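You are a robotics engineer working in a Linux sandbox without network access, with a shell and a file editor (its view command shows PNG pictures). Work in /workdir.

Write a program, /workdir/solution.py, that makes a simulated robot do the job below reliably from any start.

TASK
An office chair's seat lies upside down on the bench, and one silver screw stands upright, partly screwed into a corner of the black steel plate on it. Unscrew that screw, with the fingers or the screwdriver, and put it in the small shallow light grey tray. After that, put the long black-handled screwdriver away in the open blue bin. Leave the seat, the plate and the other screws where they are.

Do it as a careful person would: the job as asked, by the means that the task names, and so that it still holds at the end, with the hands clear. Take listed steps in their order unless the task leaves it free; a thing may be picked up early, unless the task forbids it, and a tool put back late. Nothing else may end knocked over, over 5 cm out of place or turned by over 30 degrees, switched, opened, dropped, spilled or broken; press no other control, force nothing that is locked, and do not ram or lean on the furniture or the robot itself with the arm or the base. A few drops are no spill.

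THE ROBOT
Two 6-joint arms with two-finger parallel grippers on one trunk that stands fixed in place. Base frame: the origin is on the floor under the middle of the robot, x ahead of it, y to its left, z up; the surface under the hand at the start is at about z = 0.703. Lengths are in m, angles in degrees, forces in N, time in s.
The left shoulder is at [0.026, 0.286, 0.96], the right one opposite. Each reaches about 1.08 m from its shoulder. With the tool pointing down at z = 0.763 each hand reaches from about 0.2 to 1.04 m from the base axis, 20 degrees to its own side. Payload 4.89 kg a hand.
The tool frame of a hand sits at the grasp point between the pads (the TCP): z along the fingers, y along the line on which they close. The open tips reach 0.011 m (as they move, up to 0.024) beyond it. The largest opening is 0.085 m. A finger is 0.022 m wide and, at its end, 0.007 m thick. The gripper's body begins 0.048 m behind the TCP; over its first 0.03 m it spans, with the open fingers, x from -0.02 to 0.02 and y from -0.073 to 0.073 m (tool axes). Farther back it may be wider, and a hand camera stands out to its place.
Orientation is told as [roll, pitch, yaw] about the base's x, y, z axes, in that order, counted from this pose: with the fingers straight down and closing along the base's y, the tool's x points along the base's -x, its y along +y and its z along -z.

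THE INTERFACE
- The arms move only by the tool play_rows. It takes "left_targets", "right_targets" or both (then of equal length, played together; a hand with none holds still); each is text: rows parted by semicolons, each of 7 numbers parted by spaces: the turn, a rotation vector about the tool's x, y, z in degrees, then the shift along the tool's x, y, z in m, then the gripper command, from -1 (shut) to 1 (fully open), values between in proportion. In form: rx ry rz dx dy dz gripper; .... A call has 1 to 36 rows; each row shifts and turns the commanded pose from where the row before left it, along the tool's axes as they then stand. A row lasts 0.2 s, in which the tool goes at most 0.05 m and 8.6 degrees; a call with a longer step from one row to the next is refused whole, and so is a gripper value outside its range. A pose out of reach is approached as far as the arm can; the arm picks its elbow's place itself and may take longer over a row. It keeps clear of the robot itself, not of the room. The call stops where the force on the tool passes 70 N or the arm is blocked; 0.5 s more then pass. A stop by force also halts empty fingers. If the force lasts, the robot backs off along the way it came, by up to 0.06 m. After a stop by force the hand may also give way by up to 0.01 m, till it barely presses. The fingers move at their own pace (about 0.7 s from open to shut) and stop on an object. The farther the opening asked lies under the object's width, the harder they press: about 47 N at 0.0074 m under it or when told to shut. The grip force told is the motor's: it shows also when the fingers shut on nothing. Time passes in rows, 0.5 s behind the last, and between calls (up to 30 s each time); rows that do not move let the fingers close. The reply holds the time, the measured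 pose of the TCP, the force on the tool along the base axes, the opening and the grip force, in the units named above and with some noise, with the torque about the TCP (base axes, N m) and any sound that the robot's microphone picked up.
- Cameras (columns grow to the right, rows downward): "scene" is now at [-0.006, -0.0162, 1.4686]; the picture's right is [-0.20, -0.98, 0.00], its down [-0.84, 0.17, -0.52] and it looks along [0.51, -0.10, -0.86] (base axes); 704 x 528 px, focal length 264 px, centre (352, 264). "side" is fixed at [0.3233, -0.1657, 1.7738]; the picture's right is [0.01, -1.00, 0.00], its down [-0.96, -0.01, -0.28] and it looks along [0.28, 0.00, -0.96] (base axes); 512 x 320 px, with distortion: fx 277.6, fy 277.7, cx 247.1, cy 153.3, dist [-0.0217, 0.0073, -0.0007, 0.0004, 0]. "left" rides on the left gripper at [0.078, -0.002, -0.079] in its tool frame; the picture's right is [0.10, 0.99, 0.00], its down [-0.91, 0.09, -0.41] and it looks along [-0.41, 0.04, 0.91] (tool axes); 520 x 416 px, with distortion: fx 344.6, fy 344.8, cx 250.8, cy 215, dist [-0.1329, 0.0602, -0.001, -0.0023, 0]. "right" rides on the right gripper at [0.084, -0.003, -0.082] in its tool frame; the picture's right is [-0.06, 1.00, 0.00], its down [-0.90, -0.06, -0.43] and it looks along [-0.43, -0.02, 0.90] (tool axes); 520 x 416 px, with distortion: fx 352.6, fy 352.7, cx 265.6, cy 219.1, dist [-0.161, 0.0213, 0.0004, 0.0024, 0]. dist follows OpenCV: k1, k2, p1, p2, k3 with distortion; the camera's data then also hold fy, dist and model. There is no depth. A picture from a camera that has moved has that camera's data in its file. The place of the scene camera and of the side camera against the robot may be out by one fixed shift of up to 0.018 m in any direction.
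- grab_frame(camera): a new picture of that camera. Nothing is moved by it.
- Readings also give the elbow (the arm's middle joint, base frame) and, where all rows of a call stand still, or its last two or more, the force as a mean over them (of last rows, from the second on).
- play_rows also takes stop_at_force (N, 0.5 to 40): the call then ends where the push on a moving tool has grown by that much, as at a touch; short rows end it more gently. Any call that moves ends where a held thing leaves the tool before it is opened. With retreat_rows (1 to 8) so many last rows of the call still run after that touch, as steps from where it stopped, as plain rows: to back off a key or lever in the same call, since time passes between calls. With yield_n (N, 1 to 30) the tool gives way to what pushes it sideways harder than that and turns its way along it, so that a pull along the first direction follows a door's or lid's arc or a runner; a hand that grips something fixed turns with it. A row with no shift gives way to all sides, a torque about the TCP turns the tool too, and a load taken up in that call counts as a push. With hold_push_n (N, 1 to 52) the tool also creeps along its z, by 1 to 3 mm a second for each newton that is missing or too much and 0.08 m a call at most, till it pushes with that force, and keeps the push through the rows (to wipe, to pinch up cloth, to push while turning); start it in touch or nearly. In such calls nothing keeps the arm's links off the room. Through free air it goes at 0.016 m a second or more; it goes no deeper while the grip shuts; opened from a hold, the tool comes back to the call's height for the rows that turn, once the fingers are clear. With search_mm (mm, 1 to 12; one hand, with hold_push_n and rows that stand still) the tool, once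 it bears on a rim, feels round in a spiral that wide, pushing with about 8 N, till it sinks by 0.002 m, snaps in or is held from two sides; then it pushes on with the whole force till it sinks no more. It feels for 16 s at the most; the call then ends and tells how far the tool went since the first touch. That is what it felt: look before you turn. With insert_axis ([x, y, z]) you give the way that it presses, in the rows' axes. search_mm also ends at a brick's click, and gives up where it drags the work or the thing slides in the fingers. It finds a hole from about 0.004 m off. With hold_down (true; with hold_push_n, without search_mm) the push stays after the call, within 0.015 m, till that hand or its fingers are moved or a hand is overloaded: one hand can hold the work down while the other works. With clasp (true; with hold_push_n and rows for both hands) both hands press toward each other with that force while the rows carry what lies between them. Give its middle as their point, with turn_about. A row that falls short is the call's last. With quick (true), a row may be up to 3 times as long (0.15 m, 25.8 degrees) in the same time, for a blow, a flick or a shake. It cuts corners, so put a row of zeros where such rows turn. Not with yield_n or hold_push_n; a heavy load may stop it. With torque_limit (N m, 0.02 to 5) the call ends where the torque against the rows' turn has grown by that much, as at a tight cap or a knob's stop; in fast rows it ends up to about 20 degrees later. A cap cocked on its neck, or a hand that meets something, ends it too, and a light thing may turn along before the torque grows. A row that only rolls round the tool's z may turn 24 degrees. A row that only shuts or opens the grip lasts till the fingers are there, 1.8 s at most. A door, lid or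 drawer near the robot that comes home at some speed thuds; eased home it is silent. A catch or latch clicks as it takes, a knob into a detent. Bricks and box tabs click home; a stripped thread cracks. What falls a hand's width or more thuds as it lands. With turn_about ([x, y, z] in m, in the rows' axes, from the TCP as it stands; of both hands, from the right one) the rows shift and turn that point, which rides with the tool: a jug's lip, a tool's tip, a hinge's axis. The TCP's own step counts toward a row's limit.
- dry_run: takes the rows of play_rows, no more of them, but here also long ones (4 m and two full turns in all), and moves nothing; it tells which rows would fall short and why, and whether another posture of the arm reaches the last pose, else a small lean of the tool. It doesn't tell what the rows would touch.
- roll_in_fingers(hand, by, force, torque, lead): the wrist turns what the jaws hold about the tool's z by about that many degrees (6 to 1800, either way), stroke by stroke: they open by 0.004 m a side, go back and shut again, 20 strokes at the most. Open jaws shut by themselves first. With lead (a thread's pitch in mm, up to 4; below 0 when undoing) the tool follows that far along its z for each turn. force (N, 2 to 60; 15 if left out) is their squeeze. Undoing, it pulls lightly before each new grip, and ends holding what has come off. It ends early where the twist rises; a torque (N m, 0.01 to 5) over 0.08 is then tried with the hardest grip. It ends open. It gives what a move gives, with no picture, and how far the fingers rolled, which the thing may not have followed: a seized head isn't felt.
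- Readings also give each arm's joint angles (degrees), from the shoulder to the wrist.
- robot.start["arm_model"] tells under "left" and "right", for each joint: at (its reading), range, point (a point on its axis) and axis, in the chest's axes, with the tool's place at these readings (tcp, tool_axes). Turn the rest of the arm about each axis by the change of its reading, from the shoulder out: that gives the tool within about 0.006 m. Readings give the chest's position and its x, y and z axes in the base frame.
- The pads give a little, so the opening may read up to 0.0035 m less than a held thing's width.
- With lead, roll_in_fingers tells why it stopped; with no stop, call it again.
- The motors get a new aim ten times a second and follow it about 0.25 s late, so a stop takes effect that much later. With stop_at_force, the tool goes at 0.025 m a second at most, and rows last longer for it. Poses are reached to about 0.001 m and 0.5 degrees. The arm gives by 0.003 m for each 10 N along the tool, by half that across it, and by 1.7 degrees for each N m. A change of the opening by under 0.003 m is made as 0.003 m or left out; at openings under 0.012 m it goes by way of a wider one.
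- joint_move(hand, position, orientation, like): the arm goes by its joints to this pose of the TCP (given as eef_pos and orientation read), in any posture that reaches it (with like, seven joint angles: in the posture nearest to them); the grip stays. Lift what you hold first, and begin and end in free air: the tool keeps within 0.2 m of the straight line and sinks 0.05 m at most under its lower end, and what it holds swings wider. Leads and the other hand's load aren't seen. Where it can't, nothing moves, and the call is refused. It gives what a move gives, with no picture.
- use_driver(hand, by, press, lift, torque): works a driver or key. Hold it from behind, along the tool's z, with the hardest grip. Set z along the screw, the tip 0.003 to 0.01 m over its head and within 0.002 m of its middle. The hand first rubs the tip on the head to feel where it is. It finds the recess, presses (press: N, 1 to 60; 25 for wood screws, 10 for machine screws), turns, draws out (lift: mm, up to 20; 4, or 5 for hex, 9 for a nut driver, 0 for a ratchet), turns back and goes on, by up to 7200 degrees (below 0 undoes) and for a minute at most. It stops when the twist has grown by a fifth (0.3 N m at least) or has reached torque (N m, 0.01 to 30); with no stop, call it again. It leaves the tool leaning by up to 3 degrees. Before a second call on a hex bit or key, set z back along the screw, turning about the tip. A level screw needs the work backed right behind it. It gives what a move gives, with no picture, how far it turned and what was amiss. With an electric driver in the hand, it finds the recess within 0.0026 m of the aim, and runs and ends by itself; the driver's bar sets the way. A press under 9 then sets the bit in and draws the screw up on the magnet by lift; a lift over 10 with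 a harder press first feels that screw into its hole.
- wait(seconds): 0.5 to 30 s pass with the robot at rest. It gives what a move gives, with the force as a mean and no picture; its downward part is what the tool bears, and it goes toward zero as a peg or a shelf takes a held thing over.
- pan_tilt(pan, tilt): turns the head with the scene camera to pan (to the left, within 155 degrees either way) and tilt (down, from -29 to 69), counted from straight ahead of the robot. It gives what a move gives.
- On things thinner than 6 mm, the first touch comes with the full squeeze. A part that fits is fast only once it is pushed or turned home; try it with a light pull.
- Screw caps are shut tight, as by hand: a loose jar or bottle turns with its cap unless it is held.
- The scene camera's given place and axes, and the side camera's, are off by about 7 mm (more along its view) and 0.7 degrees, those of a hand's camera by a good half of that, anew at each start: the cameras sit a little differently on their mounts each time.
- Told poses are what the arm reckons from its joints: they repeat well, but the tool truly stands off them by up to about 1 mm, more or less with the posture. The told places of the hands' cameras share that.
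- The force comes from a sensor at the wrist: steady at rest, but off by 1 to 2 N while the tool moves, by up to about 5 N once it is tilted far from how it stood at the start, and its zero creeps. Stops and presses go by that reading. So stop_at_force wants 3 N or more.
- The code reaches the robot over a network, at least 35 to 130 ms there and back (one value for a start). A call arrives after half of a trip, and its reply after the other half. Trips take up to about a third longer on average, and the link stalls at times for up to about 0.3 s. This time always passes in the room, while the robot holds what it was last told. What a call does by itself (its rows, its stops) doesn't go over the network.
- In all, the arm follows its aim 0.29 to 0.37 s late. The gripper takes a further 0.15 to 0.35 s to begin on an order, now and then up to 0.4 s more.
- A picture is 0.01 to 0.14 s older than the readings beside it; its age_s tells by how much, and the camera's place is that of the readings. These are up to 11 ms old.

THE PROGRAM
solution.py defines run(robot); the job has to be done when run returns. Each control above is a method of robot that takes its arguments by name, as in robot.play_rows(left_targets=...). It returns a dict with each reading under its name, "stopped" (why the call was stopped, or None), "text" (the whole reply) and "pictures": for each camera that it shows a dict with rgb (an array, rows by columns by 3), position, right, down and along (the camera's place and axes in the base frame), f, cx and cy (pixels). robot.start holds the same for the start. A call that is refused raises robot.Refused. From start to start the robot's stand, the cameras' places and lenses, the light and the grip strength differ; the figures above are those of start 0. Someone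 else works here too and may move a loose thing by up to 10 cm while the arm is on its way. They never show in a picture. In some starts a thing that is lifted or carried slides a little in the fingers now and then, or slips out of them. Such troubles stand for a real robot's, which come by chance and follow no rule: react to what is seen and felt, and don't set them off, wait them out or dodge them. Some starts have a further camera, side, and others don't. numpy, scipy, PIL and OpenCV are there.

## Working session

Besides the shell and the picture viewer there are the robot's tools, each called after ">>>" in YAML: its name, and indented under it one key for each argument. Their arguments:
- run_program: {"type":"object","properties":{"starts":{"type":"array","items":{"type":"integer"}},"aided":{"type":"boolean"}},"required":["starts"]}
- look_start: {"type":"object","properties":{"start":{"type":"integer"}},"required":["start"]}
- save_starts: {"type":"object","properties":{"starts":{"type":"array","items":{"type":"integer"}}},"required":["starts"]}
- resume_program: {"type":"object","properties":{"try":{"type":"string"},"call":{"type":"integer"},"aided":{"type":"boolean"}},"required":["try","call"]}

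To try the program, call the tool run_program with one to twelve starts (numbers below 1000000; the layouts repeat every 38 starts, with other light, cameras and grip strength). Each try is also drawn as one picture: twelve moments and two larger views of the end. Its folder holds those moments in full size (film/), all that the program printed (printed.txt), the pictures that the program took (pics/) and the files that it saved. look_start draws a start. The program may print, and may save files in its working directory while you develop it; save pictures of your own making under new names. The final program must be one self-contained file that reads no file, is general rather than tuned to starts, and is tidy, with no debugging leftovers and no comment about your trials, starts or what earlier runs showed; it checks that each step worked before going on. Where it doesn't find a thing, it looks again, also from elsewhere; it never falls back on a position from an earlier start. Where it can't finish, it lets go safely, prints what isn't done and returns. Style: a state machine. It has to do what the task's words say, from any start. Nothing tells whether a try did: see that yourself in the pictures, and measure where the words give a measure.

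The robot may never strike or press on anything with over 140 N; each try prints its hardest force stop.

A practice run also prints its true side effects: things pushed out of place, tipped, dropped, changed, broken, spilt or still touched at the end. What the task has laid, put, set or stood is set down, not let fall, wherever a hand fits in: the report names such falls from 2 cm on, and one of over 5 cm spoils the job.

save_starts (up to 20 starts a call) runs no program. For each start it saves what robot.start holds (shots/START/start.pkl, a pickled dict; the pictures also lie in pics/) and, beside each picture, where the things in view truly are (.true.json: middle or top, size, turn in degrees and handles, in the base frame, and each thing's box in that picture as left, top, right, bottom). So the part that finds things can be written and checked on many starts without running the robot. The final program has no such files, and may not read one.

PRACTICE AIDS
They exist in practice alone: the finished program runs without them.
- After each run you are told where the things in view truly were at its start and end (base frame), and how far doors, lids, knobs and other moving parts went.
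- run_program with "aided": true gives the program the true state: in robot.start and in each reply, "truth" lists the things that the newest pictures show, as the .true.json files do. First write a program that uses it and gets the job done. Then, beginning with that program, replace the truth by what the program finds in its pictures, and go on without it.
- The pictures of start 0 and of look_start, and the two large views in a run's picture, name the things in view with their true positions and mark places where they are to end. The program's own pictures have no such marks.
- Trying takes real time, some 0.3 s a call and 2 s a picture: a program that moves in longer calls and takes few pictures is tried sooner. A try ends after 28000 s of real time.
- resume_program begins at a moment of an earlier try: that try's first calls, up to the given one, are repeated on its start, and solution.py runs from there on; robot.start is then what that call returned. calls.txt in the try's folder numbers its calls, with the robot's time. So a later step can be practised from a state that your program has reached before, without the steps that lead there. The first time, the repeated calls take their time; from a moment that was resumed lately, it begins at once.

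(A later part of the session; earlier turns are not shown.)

>>> run_program:
  starts: [85,114,115,117,118,120,121,122,124,125]
  aided: true

```text
start 85: the program ran to its end; ended at 211 s after 135 calls; force stops 0; side effects: none; picture: runs/008_start85/film.png
truly, at the start (base frame, m): long cross-head screwdriver middle [0.946, 0.056, 0.797], turned 175.0 degrees; blue parts bin middle [0.499, -0.086, 0.773], turned -79.0 degrees; castor wheel middle [0.683, -0.382, 0.75], turned to -0.0 degrees (shut 0.0, open 360.0); sponge middle [0.591, -0.449, 0.725]; chair castor middle [0.693, -0.363, 0.733], turned -35.0 degrees
truly, at the end (base frame, m): long cross-head screwdriver middle [0.497, -0.083, 0.726], turned -140.0 degrees; blue parts bin middle [0.499, -0.086, 0.773], turned -79.0 degrees; scrubbing brush middle [0.547, -0.61, 0.751], turned -129.0 degrees; castor wheel middle [0.6, -0.841, 0.812], turned to 0.0 degrees (shut 0.0, open 360.0)
truly, parts that move: castor wheel turns from 0 (shut) to 360 (open) degrees: -0 at the start, -0 to -0 on the way, 0 at the end; gas lift outer tube slides from 0 (shut) to 100 (open) mm: -0 at the start, -0 to -0 on the way, -0 at the end; tilt tension knob turns from 0 (shut) to 720 (open) degrees: 0 at the start, 0 to 0 on the way, 0 at the end; tilt housing turns from 0 (shut) to 10 (open) degrees: -0 at the start, -0 to -0 on the way, -0 at the end; seat height lever turns from 0 (shut) to 9 (open) degrees: -0 at the start, -0 to -0 on the way, -0 at the end; castor wheel turns from 0 (shut) to 360 (open) degrees: -0 at the start, -0 to -0 on the way, -0 at the end; castor wheel turns from 0 (shut) to 360 (open) degrees: -0 at the start, -0 to -0 on the way, -0 at the end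; castor wheel turns from 0 (shut) to 360 (open) degrees: 0.1 at the start, 0.1 to 0.1 on the way, 0.1 at the end

start 114: the program ran to its end; ended at 207 s after 135 calls; force stops 0; side effects: none; picture: runs/008_start114/film.png
truly, at the start (base frame, m): long cross-head screwdriver middle [0.888, 0.012, 0.791], turned 175.0 degrees; blue parts bin middle [0.452, -0.129, 0.762], turned -87.0 degrees; castor wheel middle [0.631, -0.414, 0.745], turned to -0.0 degrees (shut 0.0, open 360.0); chair castor middle [0.64, -0.395, 0.727], turned -33.0 degrees; castor wheel middle [0.63, -0.416, 0.712], turned to 0.1 degrees (shut 0.0, open 360.0); machine screw middle [0.676, -0.255, 0.712], turned -18.0 degrees; castor wheel middle [0.737, -0.418, 0.745], turned to -0.0 degrees (shut 0.0, open 360.0); sponge middle [0.598, -0.51, 0.719]; chair castor middle [0.732, -0.397, 0.727], turned 7.0 degrees; machine screw middle [0.713, -0.258, 0.712], turned -16.0 degrees; machine screw middle [0.685, -0.202, 0.712], turned -136.0 degrees; mobile phone middle [0.576, 0.22, 0.707], turned 8.0 degrees; screw tray middle [0.701, -0.23, 0.714], turned -77.0 degrees; machine screw middle [0.717, -0.209, 0.712], turned 19.0 degrees; castor wheel middle [0.738, -0.419, 0.712], turned to 0.1 degrees (shut 0.0, open 360.0)
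truly, at the end (base frame, m): long cross-head screwdriver middle [0.452, -0.124, 0.72], turned -149.0 degrees; blue parts bin middle [0.452, -0.129, 0.762], turned -87.0 degrees; scrubbing brush middle [0.483, -0.657, 0.745], turned -132.0 degrees; sponge middle [0.598, -0.51, 0.719]
truly, parts that move: castor wheel turns from 0 (shut) to 360 (open) degrees: -0 at the start, -0 to -0 on the way, -0 at the end; castor wheel turns from 0 (shut) to 360 (open) degrees: 0.1 at the start, 0.1 to 0.1 on the way, 0.1 at the end; castor wheel turns from 0 (shut) to 360 (open) degrees: -0 at the start, -0 to -0 on the way, -0 at the end; castor wheel turns from 0 (shut) to 360 (open) degrees: 0.1 at the start, 0.1 to 0.1 on the way, 0.1 at the end; gas lift outer tube slides from 0 (shut) to 100 (open) mm: -0 at the start, -0 to -0 on the way, -0 at the end; tilt tension knob turns from 0 (shut) to 720 (open) degrees: 0 at the start, 0 to 0 on the way, 0 at the end; tilt housing turns from 0 (shut) to 10 (open) degrees: -0 at the start, -0 to -0 on the way, -0 at the end; seat height lever turns from 0 (shut) to 9 (open) degrees: -0 at the start, -0 to -0 on the way, -0 at the end

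start 115: the program ran to its end; ended at 206 s after 135 calls; force stops 0; side effects: none; picture: runs/008_start115/film.png
truly, at the start (base frame, m): long cross-head screwdriver middle [0.848, 0.15, 0.792], turned -176.0 degrees; blue parts bin middle [0.443, -0.035, 0.765], turned -98.0 degrees; castor wheel middle [0.64, -0.319, 0.746], turned to -0.0 degrees (shut 0.0, open 360.0); chair castor middle [0.647, -0.3, 0.729], turned -28.0 degrees; machine screw middle [0.67, -0.154, 0.713], turned -17.0 degrees; machine screw middle [0.677, -0.1, 0.713], turned -134.0 degrees; machine screw middle [0.707, -0.155, 0.713], turned -14.0 degrees; castor wheel middle [0.64, -0.321, 0.713], turned to 0.1 degrees (shut 0.0, open 360.0); screw tray middle [0.695, -0.128, 0.715], turned -75.0 degrees; castor wheel middle [0.747, -0.313, 0.746], turned to -0.0 degrees (shut 0.0, open 360.0); machine screw middle [0.71, -0.106, 0.713], turned 21.0 degrees; chair castor middle [0.739, -0.294, 0.729], turned 12.0 degrees; sponge middle [0.551, -0.378, 0.721]; castor wheel middle [0.748, -0.315, 0.713], turned to 0.1 degrees (shut 0.0, open 360.0); mobile phone middle [0.547, 0.29, 0.709], turned 32.0 degrees; flat washer middle [0.784, -0.334, 0.705], turned -86.0 degrees
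truly, at the end (base frame, m): long cross-head screwdriver middle [0.442, -0.032, 0.721], turned -161.0 degrees; blue parts bin middle [0.443, -0.035, 0.765], turned -98.0 degrees; scrubbing brush middle [0.532, -0.56, 0.746], turned -61.0 degrees; castor wheel middle [0.617, -0.785, 0.808], turned to 0.0 degrees (shut 0.0, open 360.0); chair castor middle [0.634, -0.781, 0.786], turned -88.0 degrees; castor wheel middle [0.65, -0.784, 0.808], turned to 0.0 degrees (shut 0.0, open 360.0)
truly, parts that move: castor wheel turns from 0 (shut) to 360 (open) degrees: -0 at the start, -0 to -0 on the way, -0 at the end; castor wheel turns from 0 (shut) to 360 (open) degrees: 0.1 at the start, 0.1 to 0.1 on the way, 0.1 at the end; castor wheel turns from 0 (shut) to 360 (open) degrees: -0 at the start, -0 to -0 on the way, -0 at the end; castor wheel turns from 0 (shut) to 360 (open) degrees: 0.1 at the start, 0.1 to 0.1 on the way, 0.1 at the end; castor wheel turns from 0 (shut) to 360 (open) degrees: 0 at the start, 0 to 0 on the way, 0 at the end; castor wheel turns from 0 (shut) to 360 (open) degrees: 0 at the start, 0 to 0 on the way, 0 at the end; gas lift outer tube slides from 0 (shut) to 100 (open) mm: -0 at the start, -0 to -0 on the way, -0 at the end; tilt tension knob turns from 0 (shut) to 720 (open) degrees: 0 at the start, 0 to 0 on the way, 0 at the end

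start 117: the program ran to its end; ended at 199 s after 135 calls; force stops 0; side effects: none; picture: runs/008_start117/film.png
truly, at the start (base frame, m): long cross-head screwdriver middle [0.924, 0.049, 0.779], turned -27.0 degrees; blue parts bin middle [0.488, -0.059, 0.756], turned -93.0 degrees; mobile phone middle [0.64, 0.248, 0.695], turned 51.0 degrees; tilt tension knob middle [0.982, 0.174, 0.85], turned to 0.0 degrees (shut 0.0, open 720.0); castor wheel middle [0.665, -0.372, 0.732], turned to -0.0 degrees (shut 0.0, open 360.0)
truly, at the end (base frame, m): long cross-head screwdriver middle [0.486, -0.064, 0.707], turned -6.0 degrees; blue parts bin middle [0.488, -0.059, 0.756], turned -93.0 degrees; scrubbing brush middle [0.529, -0.664, 0.733], turned -104.0 degrees; castor wheel middle [0.58, -0.83, 0.795], turned to 0.0 degrees (shut 0.0, open 360.0)
truly, parts that move: tilt tension knob turns from 0 (shut) to 720 (open) degrees: 0 at the start, 0 to 0 on the way, 0 at the end; castor wheel turns from 0 (shut) to 360 (open) degrees: -0 at the start, -0 to -0 on the way, 0 at the end; gas lift outer tube slides from 0 (shut) to 100 (open) mm: -0 at the start, -0 to -0 on the way, -0 at the end; tilt housing turns from 0 (shut) to 10 (open) degrees: -0 at the start, -0 to -0 on the way, -0 at the end; seat height lever turns from 0 (shut) to 9 (open) degrees: -0 at the start, -0 to -0 on the way, -0 at the end; castor wheel turns from 0 (shut) to 360 (open) degrees: -0 at the start, -0 to -0 on the way, -0 at the end; castor wheel turns from 0 (shut) to 360 (open) degrees: -0 at the start, -0 to -0 on the way, -0 at the end; castor wheel turns from 0 (shut) to 360 (open) degrees: 0.1 at the start, 0.1 to 0.1 on the way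, 0.1 at the end

start 118: the program ran to its end; ended at 211 s after 135 calls; force stops 0; side effects: none; picture: runs/008_start118/film.png
truly, at the start (base frame, m): long cross-head screwdriver middle [0.87, 0.226, 0.792], turned 1.0 degrees; blue parts bin middle [0.447, 0.033, 0.769], turned -102.0 degrees; castor wheel middle [0.679, -0.254, 0.746], turned to -0.0 degrees (shut 0.0, open 360.0); chair castor middle [0.685, -0.234, 0.728], turned -24.0 degrees; gas lift outer tube middle [0.961, 0.378, 1.095], slid to -0.0 (shut 0.0, open 0.1); machine screw middle [0.709, -0.089, 0.713], turned -23.0 degrees; castor wheel middle [0.679, -0.256, 0.713], turned to 0.1 degrees (shut 0.0, open 360.0); sponge middle [0.606, -0.321, 0.72]; mobile phone middle [0.529, 0.364, 0.709], turned 4.0 degrees; tilt tension knob middle [0.879, 0.345, 0.863], turned to 0.0 degrees (shut 0.0, open 720.0); machine screw middle [0.722, -0.037, 0.713], turned -140.0 degrees; machine screw middle [0.746, -0.095, 0.713], turned -20.0 degrees; screw tray middle [0.736, -0.066, 0.715], turned -82.0 degrees; castor wheel middle [0.785, -0.241, 0.746], turned to -0.0 degrees (shut 0.0, open 360.0); chair castor middle [0.777, -0.221, 0.728], turned 16.0 degrees; machine screw middle [0.753, -0.046, 0.713], turned 15.0 degrees
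truly, at the end (base frame, m): long cross-head screwdriver middle [0.441, 0.029, 0.721], turned 29.0 degrees; blue parts bin middle [0.447, 0.033, 0.769], turned -102.0 degrees; scrubbing brush middle [0.569, -0.542, 0.746], turned -81.0 degrees; castor wheel middle [0.688, -0.72, 0.807], turned to 0.0 degrees (shut 0.0, open 360.0)
truly, parts that move: castor wheel turns from 0 (shut) to 360 (open) degrees: -0 at the start, -0 to -0 on the way, -0 at the end; gas lift outer tube slides from 0 (shut) to 100 (open) mm: -0 at the start, -0 to -0 on the way, -0 at the end; castor wheel turns from 0 (shut) to 360 (open) degrees: 0.1 at the start, 0.1 to 0.1 on the way, 0.1 at the end; tilt tension knob turns from 0 (shut) to 720 (open) degrees: 0 at the start, 0 to 0 on the way, 0 at the end; castor wheel turns from 0 (shut) to 360 (open) degrees: -0 at the start, -0 to -0 on the way, -0 at the end; castor wheel turns from 0 (shut) to 360 (open) degrees: 0 at the start, 0 to 0 on the way, 0 at the end; tilt housing turns from 0 (shut) to 10 (open) degrees: -0 at the start, -0 to -0 on the way, -0 at the end; seat height lever turns from 0 (shut) to 9 (open) degrees: -0 at the start, -0 to -0 on the way, -0 at the end

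start 120: the program ran to its end; ended at 211 s after 135 calls; force stops 0; side effects: none; picture: runs/008_start120/film.png
truly, at the start (base frame, m): long cross-head screwdriver middle [0.922, 0.097, 0.787], turned 170.0 degrees; blue parts bin middle [0.496, -0.024, 0.765], turned -114.0 degrees; mobile phone middle [0.646, 0.194, 0.703], turned 51.0 degrees; castor wheel middle [0.664, -0.352, 0.74], turned to -0.0 degrees (shut 0.0, open 360.0); chair castor middle [0.673, -0.333, 0.723], turned -35.0 degrees; machine screw middle [0.716, -0.201, 0.708], turned -24.0 degrees; machine screw middle [0.73, -0.148, 0.708], turned -141.0 degrees; screw tray middle [0.744, -0.178, 0.71], turned -82.0 degrees; machine screw middle [0.753, -0.207, 0.708], turned -21.0 degrees; tilt tension knob middle [0.971, 0.199, 0.858], turned to 0.0 degrees (shut 0.0, open 720.0); machine screw middle [0.762, -0.158, 0.708], turned 14.0 degrees; castor wheel middle [0.664, -0.354, 0.707], turned to 0.1 degrees (shut 0.0, open 360.0); castor wheel middle [0.771, -0.358, 0.74], turned to -0.0 degrees (shut 0.0, open 360.0); chair castor middle [0.766, -0.338, 0.723], turned 5.0 degrees; sponge middle [0.571, -0.405, 0.715]; left-hand loop armrest middle [0.735, 0.639, 0.756], turned 107.0 degrees
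truly, at the end (base frame, m): long cross-head screwdriver middle [0.501, -0.02, 0.716], turned -149.0 degrees; blue parts bin middle [0.496, -0.024, 0.765], turned -114.0 degrees; scrubbing brush middle [0.504, -0.578, 0.741], turned -114.0 degrees; castor wheel middle [0.586, -0.811, 0.802], turned to 0.0 degrees (shut 0.0, open 360.0); mobile phone middle [0.646, 0.194, 0.703], turned 51.0 degrees; chair castor middle [0.603, -0.809, 0.78], turned -95.0 degrees; castor wheel middle [0.619, -0.814, 0.802], turned to 0.0 degrees (shut 0.0, open 360.0)
truly, parts that move: castor wheel turns from 0 (shut) to 360 (open) degrees: -0 at the start, -0 to -0 on the way, -0 at the end; tilt tension knob turns from 0 (shut) to 720 (open) degrees: 0 at the start, 0 to 0 on the way, 0 at the end; castor wheel turns from 0 (shut) to 360 (open) degrees: 0.1 at the start, 0.1 to 0.1 on the way, 0.1 at the end; castor wheel turns from 0 (shut) to 360 (open) degrees: -0 at the start, -0 to -0 on the way, -0 at the end; castor wheel turns from 0 (shut) to 360 (open) degrees: 0 at the start, 0 to 0 on the way, 0 at the end; castor wheel turns from 0 (shut) to 360 (open) degrees: 0 at the start, 0 to 0 on the way, 0 at the end; gas lift outer tube slides from 0 (shut) to 100 (open) mm: -0 at the start, -0 to -0 on the way, -0 at the end; tilt housing turns from 0 (shut) to 10 (open) degrees: -0 at the start, -0 to -0 on the way, -0 at the end

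start 121: the program ran to its end; ended at 204 s after 135 calls; force stops 0; side effects: none; picture: runs/008_start121/film.png
truly, at the start (base frame, m): long cross-head screwdriver middle [0.875, 0.093, 0.786], turned 4.0 degrees; blue parts bin middle [0.463, -0.058, 0.765], turned -94.0 degrees; tilt tension knob middle [0.918, 0.221, 0.857], turned to 0.0 degrees (shut 0.0, open 720.0); gas lift outer tube middle [1.003, 0.242, 1.089], slid to -0.0 (shut 0.0, open 0.1); mobile phone middle [0.561, 0.247, 0.702], turned -9.0 degrees; gas lift middle [1.003, 0.242, 0.907], turned -92.0 degrees; machine screw middle [0.935, 0.312, 0.778], turned 94.0 degrees; castor wheel middle [0.638, -0.345, 0.74], turned to -0.0 degrees (shut 0.0, open 360.0); machine screw middle [0.882, 0.159, 0.783], turned -76.0 degrees; chair castor middle [0.646, -0.325, 0.722], turned -32.0 degrees; tilt housing middle [0.961, 0.231, 0.804], turned to -0.0 degrees (shut 0.0, open 10.0); left-hand loop armrest middle [0.661, 0.648, 0.755], turned 110.0 degrees; small trim screw middle [0.666, 0.614, 0.701], turned 132.0 degrees; castor wheel middle [0.638, -0.347, 0.707], turned to 0.1 degrees (shut 0.0, open 360.0); machine screw middle [0.671, -0.17, 0.707], turned -43.0 degrees; sponge middle [0.531, -0.436, 0.714]
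truly, at the end (base frame, m): long cross-head screwdriver middle [0.415, -0.057, 0.715], turned 26.0 degrees; blue parts bin middle [0.42, -0.052, 0.765], turned -101.0 degrees; scrubbing brush middle [0.485, -0.613, 0.74], turned -143.0 degrees; castor wheel middle [0.583, -0.807, 0.801], turned to 0.0 degrees (shut 0.0, open 360.0); castor wheel middle [0.616, -0.808, 0.801], turned to 0.0 degrees (shut 0.0, open 360.0); chair castor middle [0.599, -0.804, 0.78], turned -92.0 degrees; sponge middle [0.531, -0.436, 0.714]
truly, parts that move: tilt tension knob turns from 0 (shut) to 720 (open) degrees: 0 at the start, 0 to 0 on the way, 0 at the end; gas lift outer tube slides from 0 (shut) to 100 (open) mm: -0 at the start, -0 to -0 on the way, -0 at the end; castor wheel turns from 0 (shut) to 360 (open) degrees: -0 at the start, -0 to -0 on the way, -0 at the end; tilt housing turns from 0 (shut) to 10 (open) degrees: -0 at the start, -0 to -0 on the way, -0 at the end; castor wheel turns from 0 (shut) to 360 (open) degrees: 0.1 at the start, 0.1 to 0.1 on the way, 0.1 at the end; castor wheel turns from 0 (shut) to 360 (open) degrees: 0 at the start, 0 to 0 on the way, 0 at the end; castor wheel turns from 0 (shut) to 360 (open) degrees: 0 at the start, 0 to 0 on the way, 0 at the end; seat height lever turns from 0 (shut) to 9 (open) degrees: -0 at the start, -0 to -0 on the way, -0 at the end

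start 122: the program ran to its end; ended at 211 s after 135 calls; force stops 0; side effects: none; picture: runs/008_start122/film.png
truly, at the start (base frame, m): long cross-head screwdriver middle [0.869, 0.031, 0.787], turned -30.0 degrees; blue parts bin middle [0.444, -0.056, 0.765], turned -91.0 degrees; castor wheel middle [0.604, -0.373, 0.741], turned to -0.0 degrees (shut 0.0, open 360.0); chair castor middle [0.613, -0.354, 0.723], turned -35.0 degrees; castor wheel middle [0.71, -0.38, 0.741], turned to -0.0 degrees (shut 0.0, open 360.0); castor wheel middle [0.603, -0.375, 0.708], turned to 0.1 degrees (shut 0.0, open 360.0); chair castor middle [0.705, -0.359, 0.723], turned 5.0 degrees; mobile phone middle [0.562, 0.233, 0.703], turned -24.0 degrees; machine screw middle [0.66, -0.223, 0.708], turned -28.0 degrees; sponge middle [0.496, -0.449, 0.715]; machine screw middle [0.696, -0.232, 0.708], turned -25.0 degrees; castor wheel middle [0.711, -0.381, 0.708], turned to 0.1 degrees (shut 0.0, open 360.0); screw tray middle [0.689, -0.202, 0.71], turned -87.0 degrees; machine screw middle [0.677, -0.172, 0.708], turned -145.0 degrees; castor wheel middle [0.867, -0.436, 0.802], turned to 0.0 degrees (shut 0.0, open 360.0); machine screw middle [0.708, -0.184, 0.708], turned 10.0 degrees
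truly, at the end (base frame, m): long cross-head screwdriver middle [0.444, -0.062, 0.716], turned 28.0 degrees; blue parts bin middle [0.444, -0.056, 0.765], turned -91.0 degrees; scrubbing brush middle [0.467, -0.619, 0.741], turned -46.0 degrees; castor wheel middle [0.526, -0.833, 0.802], turned to 0.0 degrees (shut 0.0, open 360.0); castor wheel middle [0.559, -0.835, 0.802], turned to 0.0 degrees (shut 0.0, open 360.0); chair castor middle [0.543, -0.831, 0.781], turned -95.0 degrees; sponge middle [0.496, -0.449, 0.715]
truly, parts that move: castor wheel turns from 0 (shut) to 360 (open) degrees: -0 at the start, -0 to -0 on the way, -0 at the end; castor wheel turns from 0 (shut) to 360 (open) degrees: -0 at the start, -0 to -0 on the way, -0 at the end; castor wheel turns from 0 (shut) to 360 (open) degrees: 0.1 at the start, 0.1 to 0.1 on the way, 0.1 at the end; castor wheel turns from 0 (shut) to 360 (open) degrees: 0.1 at the start, 0.1 to 0.1 on the way, 0.1 at the end; castor wheel turns from 0 (shut) to 360 (open) degrees: 0 at the start, 0 to 0 on the way, 0 at the end; castor wheel turns from 0 (shut) to 360 (open) degrees: 0 at the start, 0 to 0 on the way, 0 at the end; castor wheel turns from 0 (shut) to 360 (open) degrees: 0 at the start, 0 to 0 on the way, 0 at the end; gas lift outer tube slides from 0 (shut) to 100 (open) mm: -0 at the start, -0 to -0 on the way, -0 at the end

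start 124: the program ran to its end; ended at 208 s after 135 calls; force stops 0; side effects: none; picture: runs/008_start124/film.png
truly, at the start (base frame, m): long cross-head screwdriver middle [0.876, 0.148, 0.78], turned -155.0 degrees; blue parts bin middle [0.453, -0.047, 0.75], turned -104.0 degrees; mobile phone middle [0.546, 0.264, 0.696], turned -19.0 degrees; tilt tension knob middle [0.888, 0.276, 0.851], turned to 0.0 degrees (shut 0.0, open 720.0); castor wheel middle [0.649, -0.308, 0.733], turned to -0.0 degrees (shut 0.0, open 360.0); machine screw middle [0.856, 0.211, 0.777], turned -72.0 degrees; gas lift outer tube middle [0.971, 0.303, 1.083], slid to -0.0 (shut 0.0, open 0.1); chair castor middle [0.656, -0.289, 0.716], turned -28.0 degrees; castor wheel middle [0.756, -0.302, 0.733], turned to -0.0 degrees (shut 0.0, open 360.0); gas lift middle [0.971, 0.303, 0.901], turned -88.0 degrees; castor wheel middle [0.649, -0.31, 0.7], turned to 0.1 degrees (shut 0.0, open 360.0); machine screw middle [0.898, 0.368, 0.772], turned 98.0 degrees; machine screw middle [0.673, -0.144, 0.701], turned -18.0 degrees; chair castor middle [0.749, -0.283, 0.716], turned 12.0 degrees; tilt housing middle [0.929, 0.289, 0.797], turned to -0.0 degrees (shut 0.0, open 10.0); machine screw middle [0.71, -0.147, 0.701], turned -16.0 degrees
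truly, at the end (base frame, m): long cross-head screwdriver middle [0.457, -0.041, 0.708], turned -167.0 degrees; blue parts bin middle [0.453, -0.047, 0.75], turned -104.0 degrees; scrubbing brush middle [0.558, -0.592, 0.734], turned -93.0 degrees; castor wheel middle [0.628, -0.774, 0.795], turned to 0.0 degrees (shut 0.0, open 360.0); chair castor middle [0.644, -0.77, 0.773], turned -88.0 degrees; castor wheel middle [0.661, -0.773, 0.795], turned to 0.0 degrees (shut 0.0, open 360.0)
truly, parts that move: tilt tension knob turns from 0 (shut) to 720 (open) degrees: 0 at the start, 0 to 0 on the way, 0 at the end; castor wheel turns from 0 (shut) to 360 (open) degrees: -0 at the start, -0 to -0 on the way, -0 at the end; gas lift outer tube slides from 0 (shut) to 100 (open) mm: -0 at the start, -0 to -0 on the way, -0 at the end; castor wheel turns from 0 (shut) to 360 (open) degrees: -0 at the start, -0 to -0 on the way, -0 at the end; castor wheel turns from 0 (shut) to 360 (open) degrees: 0.1 at the start, 0.1 to 0.1 on the way, 0.1 at the end; tilt housing turns from 0 (shut) to 10 (open) degrees: -0 at the start, -0 to -0 on the way, -0 at the end; castor wheel turns from 0 (shut) to 360 (open) degrees: 0 at the start, 0 to 0 on the way, 0 at the end; castor wheel turns from 0 (shut) to 360 (open) degrees: 0 at the start, 0 to 0 on the way, 0 at the end

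start 125: the program ran to its end; ended at 209 s after 135 calls; force stops 0; side effects: none; picture: runs/008_start125/film.png
truly, at the start (base frame, m): long cross-head screwdriver middle [0.901, 0.195, 0.796], turned -170.0 degrees; blue parts bin middle [0.458, -0.006, 0.769], turned -106.0 degrees; mobile phone middle [0.599, 0.311, 0.712], turned 14.0 degrees; castor wheel middle [0.676, -0.264, 0.75], turned to -0.0 degrees (shut 0.0, open 360.0); tilt tension knob middle [0.906, 0.323, 0.867], turned to 0.0 degrees (shut 0.0, open 720.0); chair castor middle [0.683, -0.244, 0.732], turned -27.0 degrees; machine screw middle [0.709, -0.102, 0.717], turned -8.0 degrees; machine screw middle [0.708, -0.048, 0.717], turned -125.0 degrees; machine screw middle [0.875, 0.259, 0.793], turned -71.0 degrees; screw tray middle [0.729, -0.072, 0.719], turned -67.0 degrees; machine screw middle [0.746, -0.098, 0.717], turned -5.0 degrees; castor wheel middle [0.676, -0.266, 0.717], turned to 0.1 degrees (shut 0.0, open 360.0); castor wheel middle [0.783, -0.256, 0.75], turned to -0.0 degrees (shut 0.0, open 360.0); gas lift outer tube middle [0.989, 0.352, 1.099], slid to -0.0 (shut 0.0, open 0.1); machine screw middle [0.741, -0.049, 0.717], turned 30.0 degrees; chair castor middle [0.775, -0.237, 0.732], turned 13.0 degrees
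truly, at the end (base frame, m): long cross-head screwdriver middle [0.457, 0.0, 0.725], turned -168.0 degrees; blue parts bin middle [0.458, -0.006, 0.769], turned -106.0 degrees; scrubbing brush middle [0.548, -0.513, 0.75], turned -81.0 degrees; castor wheel middle [0.662, -0.73, 0.811], turned to 0.0 degrees (shut 0.0, open 360.0); chair castor middle [0.678, -0.726, 0.79], turned -87.0 degrees; castor wheel middle [0.695, -0.728, 0.811], turned to 0.0 degrees (shut 0.0, open 360.0)
truly, parts that move: castor wheel turns from 0 (shut) to 360 (open) degrees: -0 at the start, -0 to -0 on the way, -0 at the end; tilt tension knob turns from 0 (shut) to 720 (open) degrees: 0 at the start, 0 to 0 on the way, 0 at the end; castor wheel turns from 0 (shut) to 360 (open) degrees: 0.1 at the start, 0.1 to 0.1 on the way, 0.1 at the end; castor wheel turns from 0 (shut) to 360 (open) degrees: -0 at the start, -0 to -0 on the way, -0 at the end; gas lift outer tube slides from 0 (shut) to 100 (open) mm: -0 at the start, -0 to -0 on the way, -0 at the end; castor wheel turns from 0 (shut) to 360 (open) degrees: 0 at the start, 0 to 0 on the way, 0 at the end; tilt housing turns from 0 (shut) to 10 (open) degrees: -0 at the start, -0 to -0 on the way, -0 at the end; castor wheel turns from 0 (shut) to 360 (open) degrees: 0 at the start, 0 to 0 on the way, 0 at the end
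```

```bash
cd /workdir && ls && ls dev runs | head -80 && cat dev/lib0.py && cat dev/m.py
```

```text
dev
pics
runs
shots
solution.py
start0
v
dev:
aided1.py
aided2.py
lib0.py
m.py
plan.py
tab.py
tab2.py

runs:
002_start1
004_start2
005_start2
006_start41
006_start47
006_start62
007_start100
007_start40
007_start43
007_start85
008_start114
008_start115
008_start117
008_start118
008_start120
008_start121
008_start122
008_start124
008_start125
008_start85
import numpy as np, cv2, pickle
from scipy.spatial.transform import Rotation as Rot
np.set_printoptions(precision=4,suppress=True,linewidth=200)
DOWN=np.diag([-1.,1.,-1.])
def rz(a): return Rot.from_euler('z',a,degrees=True).as_matrix()
def ry(a): return Rot.from_euler('y',a,degrees=True).as_matrix()
def rx(a): return Rot.from_euler('x',a,degrees=True).as_matrix()
def att(yaw=0,lean=0,roll=0): return rz(yaw)@ry(-lean)@rx(roll)@DOWN
class Bot:
    def __init__(s,robot):
        s.r=robot;s.last=robot.start;s.grip={h:float(np.clip(robot.start[h+'_opening']/0.085*2-1,-1,1)) for h in('left','right')};s.log=[];s.cmd={}
    def pose(s,h):
        return np.array(s.last[h+'_eef_pos']),Rot.from_euler('xyz',s.last[h+'_orientation'],degrees=True).as_matrix()@DOWN
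    def rows(s,h,way,step=.04,turn=8):
        p,R=s.cmd.get(h) or s.pose(h);out=[]
        for w in way:
            q,Q=np.array(w[0],float),w[1];g=w[2] if len(w)>2 else s.grip[h]
            s.grip[h]=g
            rv=Rot.from_matrix(R.T@Q).as_rotvec(degrees=True)
            n=max(1,int(np.ceil(max(np.linalg.norm(q-p)/step,np.linalg.norm(rv)/turn))))
            d=(q-p)/n
            for i in range(n):
                out.append([*(rv/n),*(R.T@d),g]);R=R@Rot.from_rotvec(rv/n,degrees=True).as_matrix()
            p=q
        s.cmd[h]=(p,R)
        return out
    def play(s,h,rows,**kw):
        for i in range(0,len(rows),36):
            s.last=s.r.play_rows(**{h+'_targets':'; '.join(' '.join('%.5f'%v for v in r) for r in rows[i:i+36])},**kw)
            if s.last['stopped']: print('STOP',s.last['stopped']);s.cmd.pop(h,None);break
        return s.last
    def go(s,h,*way,step=.04,turn=8,**kw): return s.play(h,s.rows(h,way,step,turn),**kw)
    def jaw(s,h,w,n=1):
        s.grip[h]=float(np.clip(w/0.085*2-1,-1,1));return s.play(h,[[0]*6+[s.grip[h]]]*n)
    def pic(s,c,tag=''):
        r=s.r.grab_frame(camera=c)
        s.log.append(dict(tag=tag,cam=c,pic=r['pictures'][c],truth=r.get('truth'),read={k:v for k,v in s.last.items() if k not in('pictures','truth','text')}));return r
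    def st(s,h,t=''):
        l=s.last;print(t,'t',l['time'],l[h+'_eef_pos'],l[h+'_orientation'],'F',l[h+'_ft_force'],'M',l[h+'_moment'],'op',l[h+'_opening'],l[h+'_gripper_force'],l[h+'_joint angles'])
    def dump(s): pickle.dump(s.log,open('log.pkl','wb'))
def find(T,n,c=lambda x:True):
    if isinstance(T,dict): T=T['things']
    for x in T:
        if x['name']==n and c(x): return x
Z=np.array([0,0,1.])
BASE={'left':np.array([.06,.42,.96]),'right':np.array([.06,-.42,.96])}
def slack(h,p,R):
    w=p-.242*R[:,2]-BASE[h];off=-.134 if h=='left' else .134
    a=np.arctan2(w[1],w[0])-np.arcsin(off/np.hypot(w[0],w[1]));n=np.array([-np.sin(a),np.cos(a),0])
    ax=np.cross(R[:,2],n);ax/=np.linalg.norm(ax)
    return .817-np.linalg.norm(w-.1*ax-off*n)
def reach(h,p,R,pivot=None):
    p=np.array(p,float);pivot=p if pivot is None else pivot
    d=p-BASE[h];ax=np.cross(d,Z);ax/=np.linalg.norm(ax)
    for a in range(0,45):
        T=Rot.from_rotvec(ax*a,degrees=True).as_matrix();q=pivot+T@(p-pivot)
        if slack(h,q,T@R)>.008: break
    return q,T@R
def view(h,t,dist,yaw,lean):
    R=att(yaw,lean);c=np.array([.08,0,-.08])+dist*np.array([-.38,0,.925])
    return reach(h,np.array(t)-R@c,R,np.array(t))
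import pickle,cv2,numpy as np,sys
def ld(s): return pickle.load(open(f'/workdir/shots/{s}/start.pkl','rb'))
def grid(ims,n):
    h=max(i.shape[0] for i in ims);w=max(i.shape[1] for i in ims)
    r=-(-len(ims)//n);o=np.zeros((r*h,n*w,3),np.uint8)
    for k,i in enumerate(ims):
        if i.ndim==2:i=np.dstack([i]*3)
        o[k//n*h:k//n*h+i.shape[0],k%n*w:k%n*w+i.shape[1]]=i
    return o
def save(f,im): cv2.imwrite(f,im[...,::-1] if im.ndim==3 else im)
def lab(im,t):
    im=np.ascontiguousarray(im).copy();cv2.putText(im,str(t),(4,16),0,0.55,(255,255,0),2);return im
def proj(p,X):
    X=np.asarray(X,float);A=np.array([p['right'],p['down'],p['along']]);c=(X-p['position'])@A.T
    x,y=c[...,0]/c[...,2],c[...,1]/c[...,2];k1,k2,p1,p2,k3=p.get('dist',[0]*5);r=x*x+y*y;s=1+k1*r+k2*r*r
    return np.stack([p['f']*(x*s+2*p1*x*y+p2*(r+2*x*x))+p['cx'],p.get('fy',p['f'])*(y*s+p1*(r+2*y*y)+2*p2*x*y)+p['cy']],-1)
def find(T,n,c=lambda x:True):
    for x in T:
        if x['name']==n and c(x): return x
def gam(im,g=.7): return (255*(im/255)**g).astype('uint8')
def back(p,uv,z):
    K=np.array([[p['f'],0,p['cx']],[0,p.get('fy',p['f']),p['cy']],[0,0,1]]);n=cv2.undistortPoints(np.asarray(uv,float).reshape(-1,1,2),K,np.array(p.get('dist',[0.]*5))).reshape(-1,2)
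    d=n[:,:1]*p['right']+n[:,1:]*p['down']+p['along'];return p['position']+d*((z-p['position'][2])/d[:,2])[:,None]
def ortho(p,c,yaw,hw,hh,res):
    a=np.radians(yaw);u=np.array([np.cos(a),np.sin(a),0]);v=np.array([-u[1],u[0],0])
    X=np.array(c)+np.arange(-hw,hw,res)[None,:,None]*u-np.arange(-hh,hh,res)[:,None,None]*v
    q=proj(p,X).astype('f4');return cv2.remap(p['rgb'],q[...,0],q[...,1],cv2.INTER_CUBIC)
np.set_printoptions(precision=4,suppress=True,linewidth=200)
```

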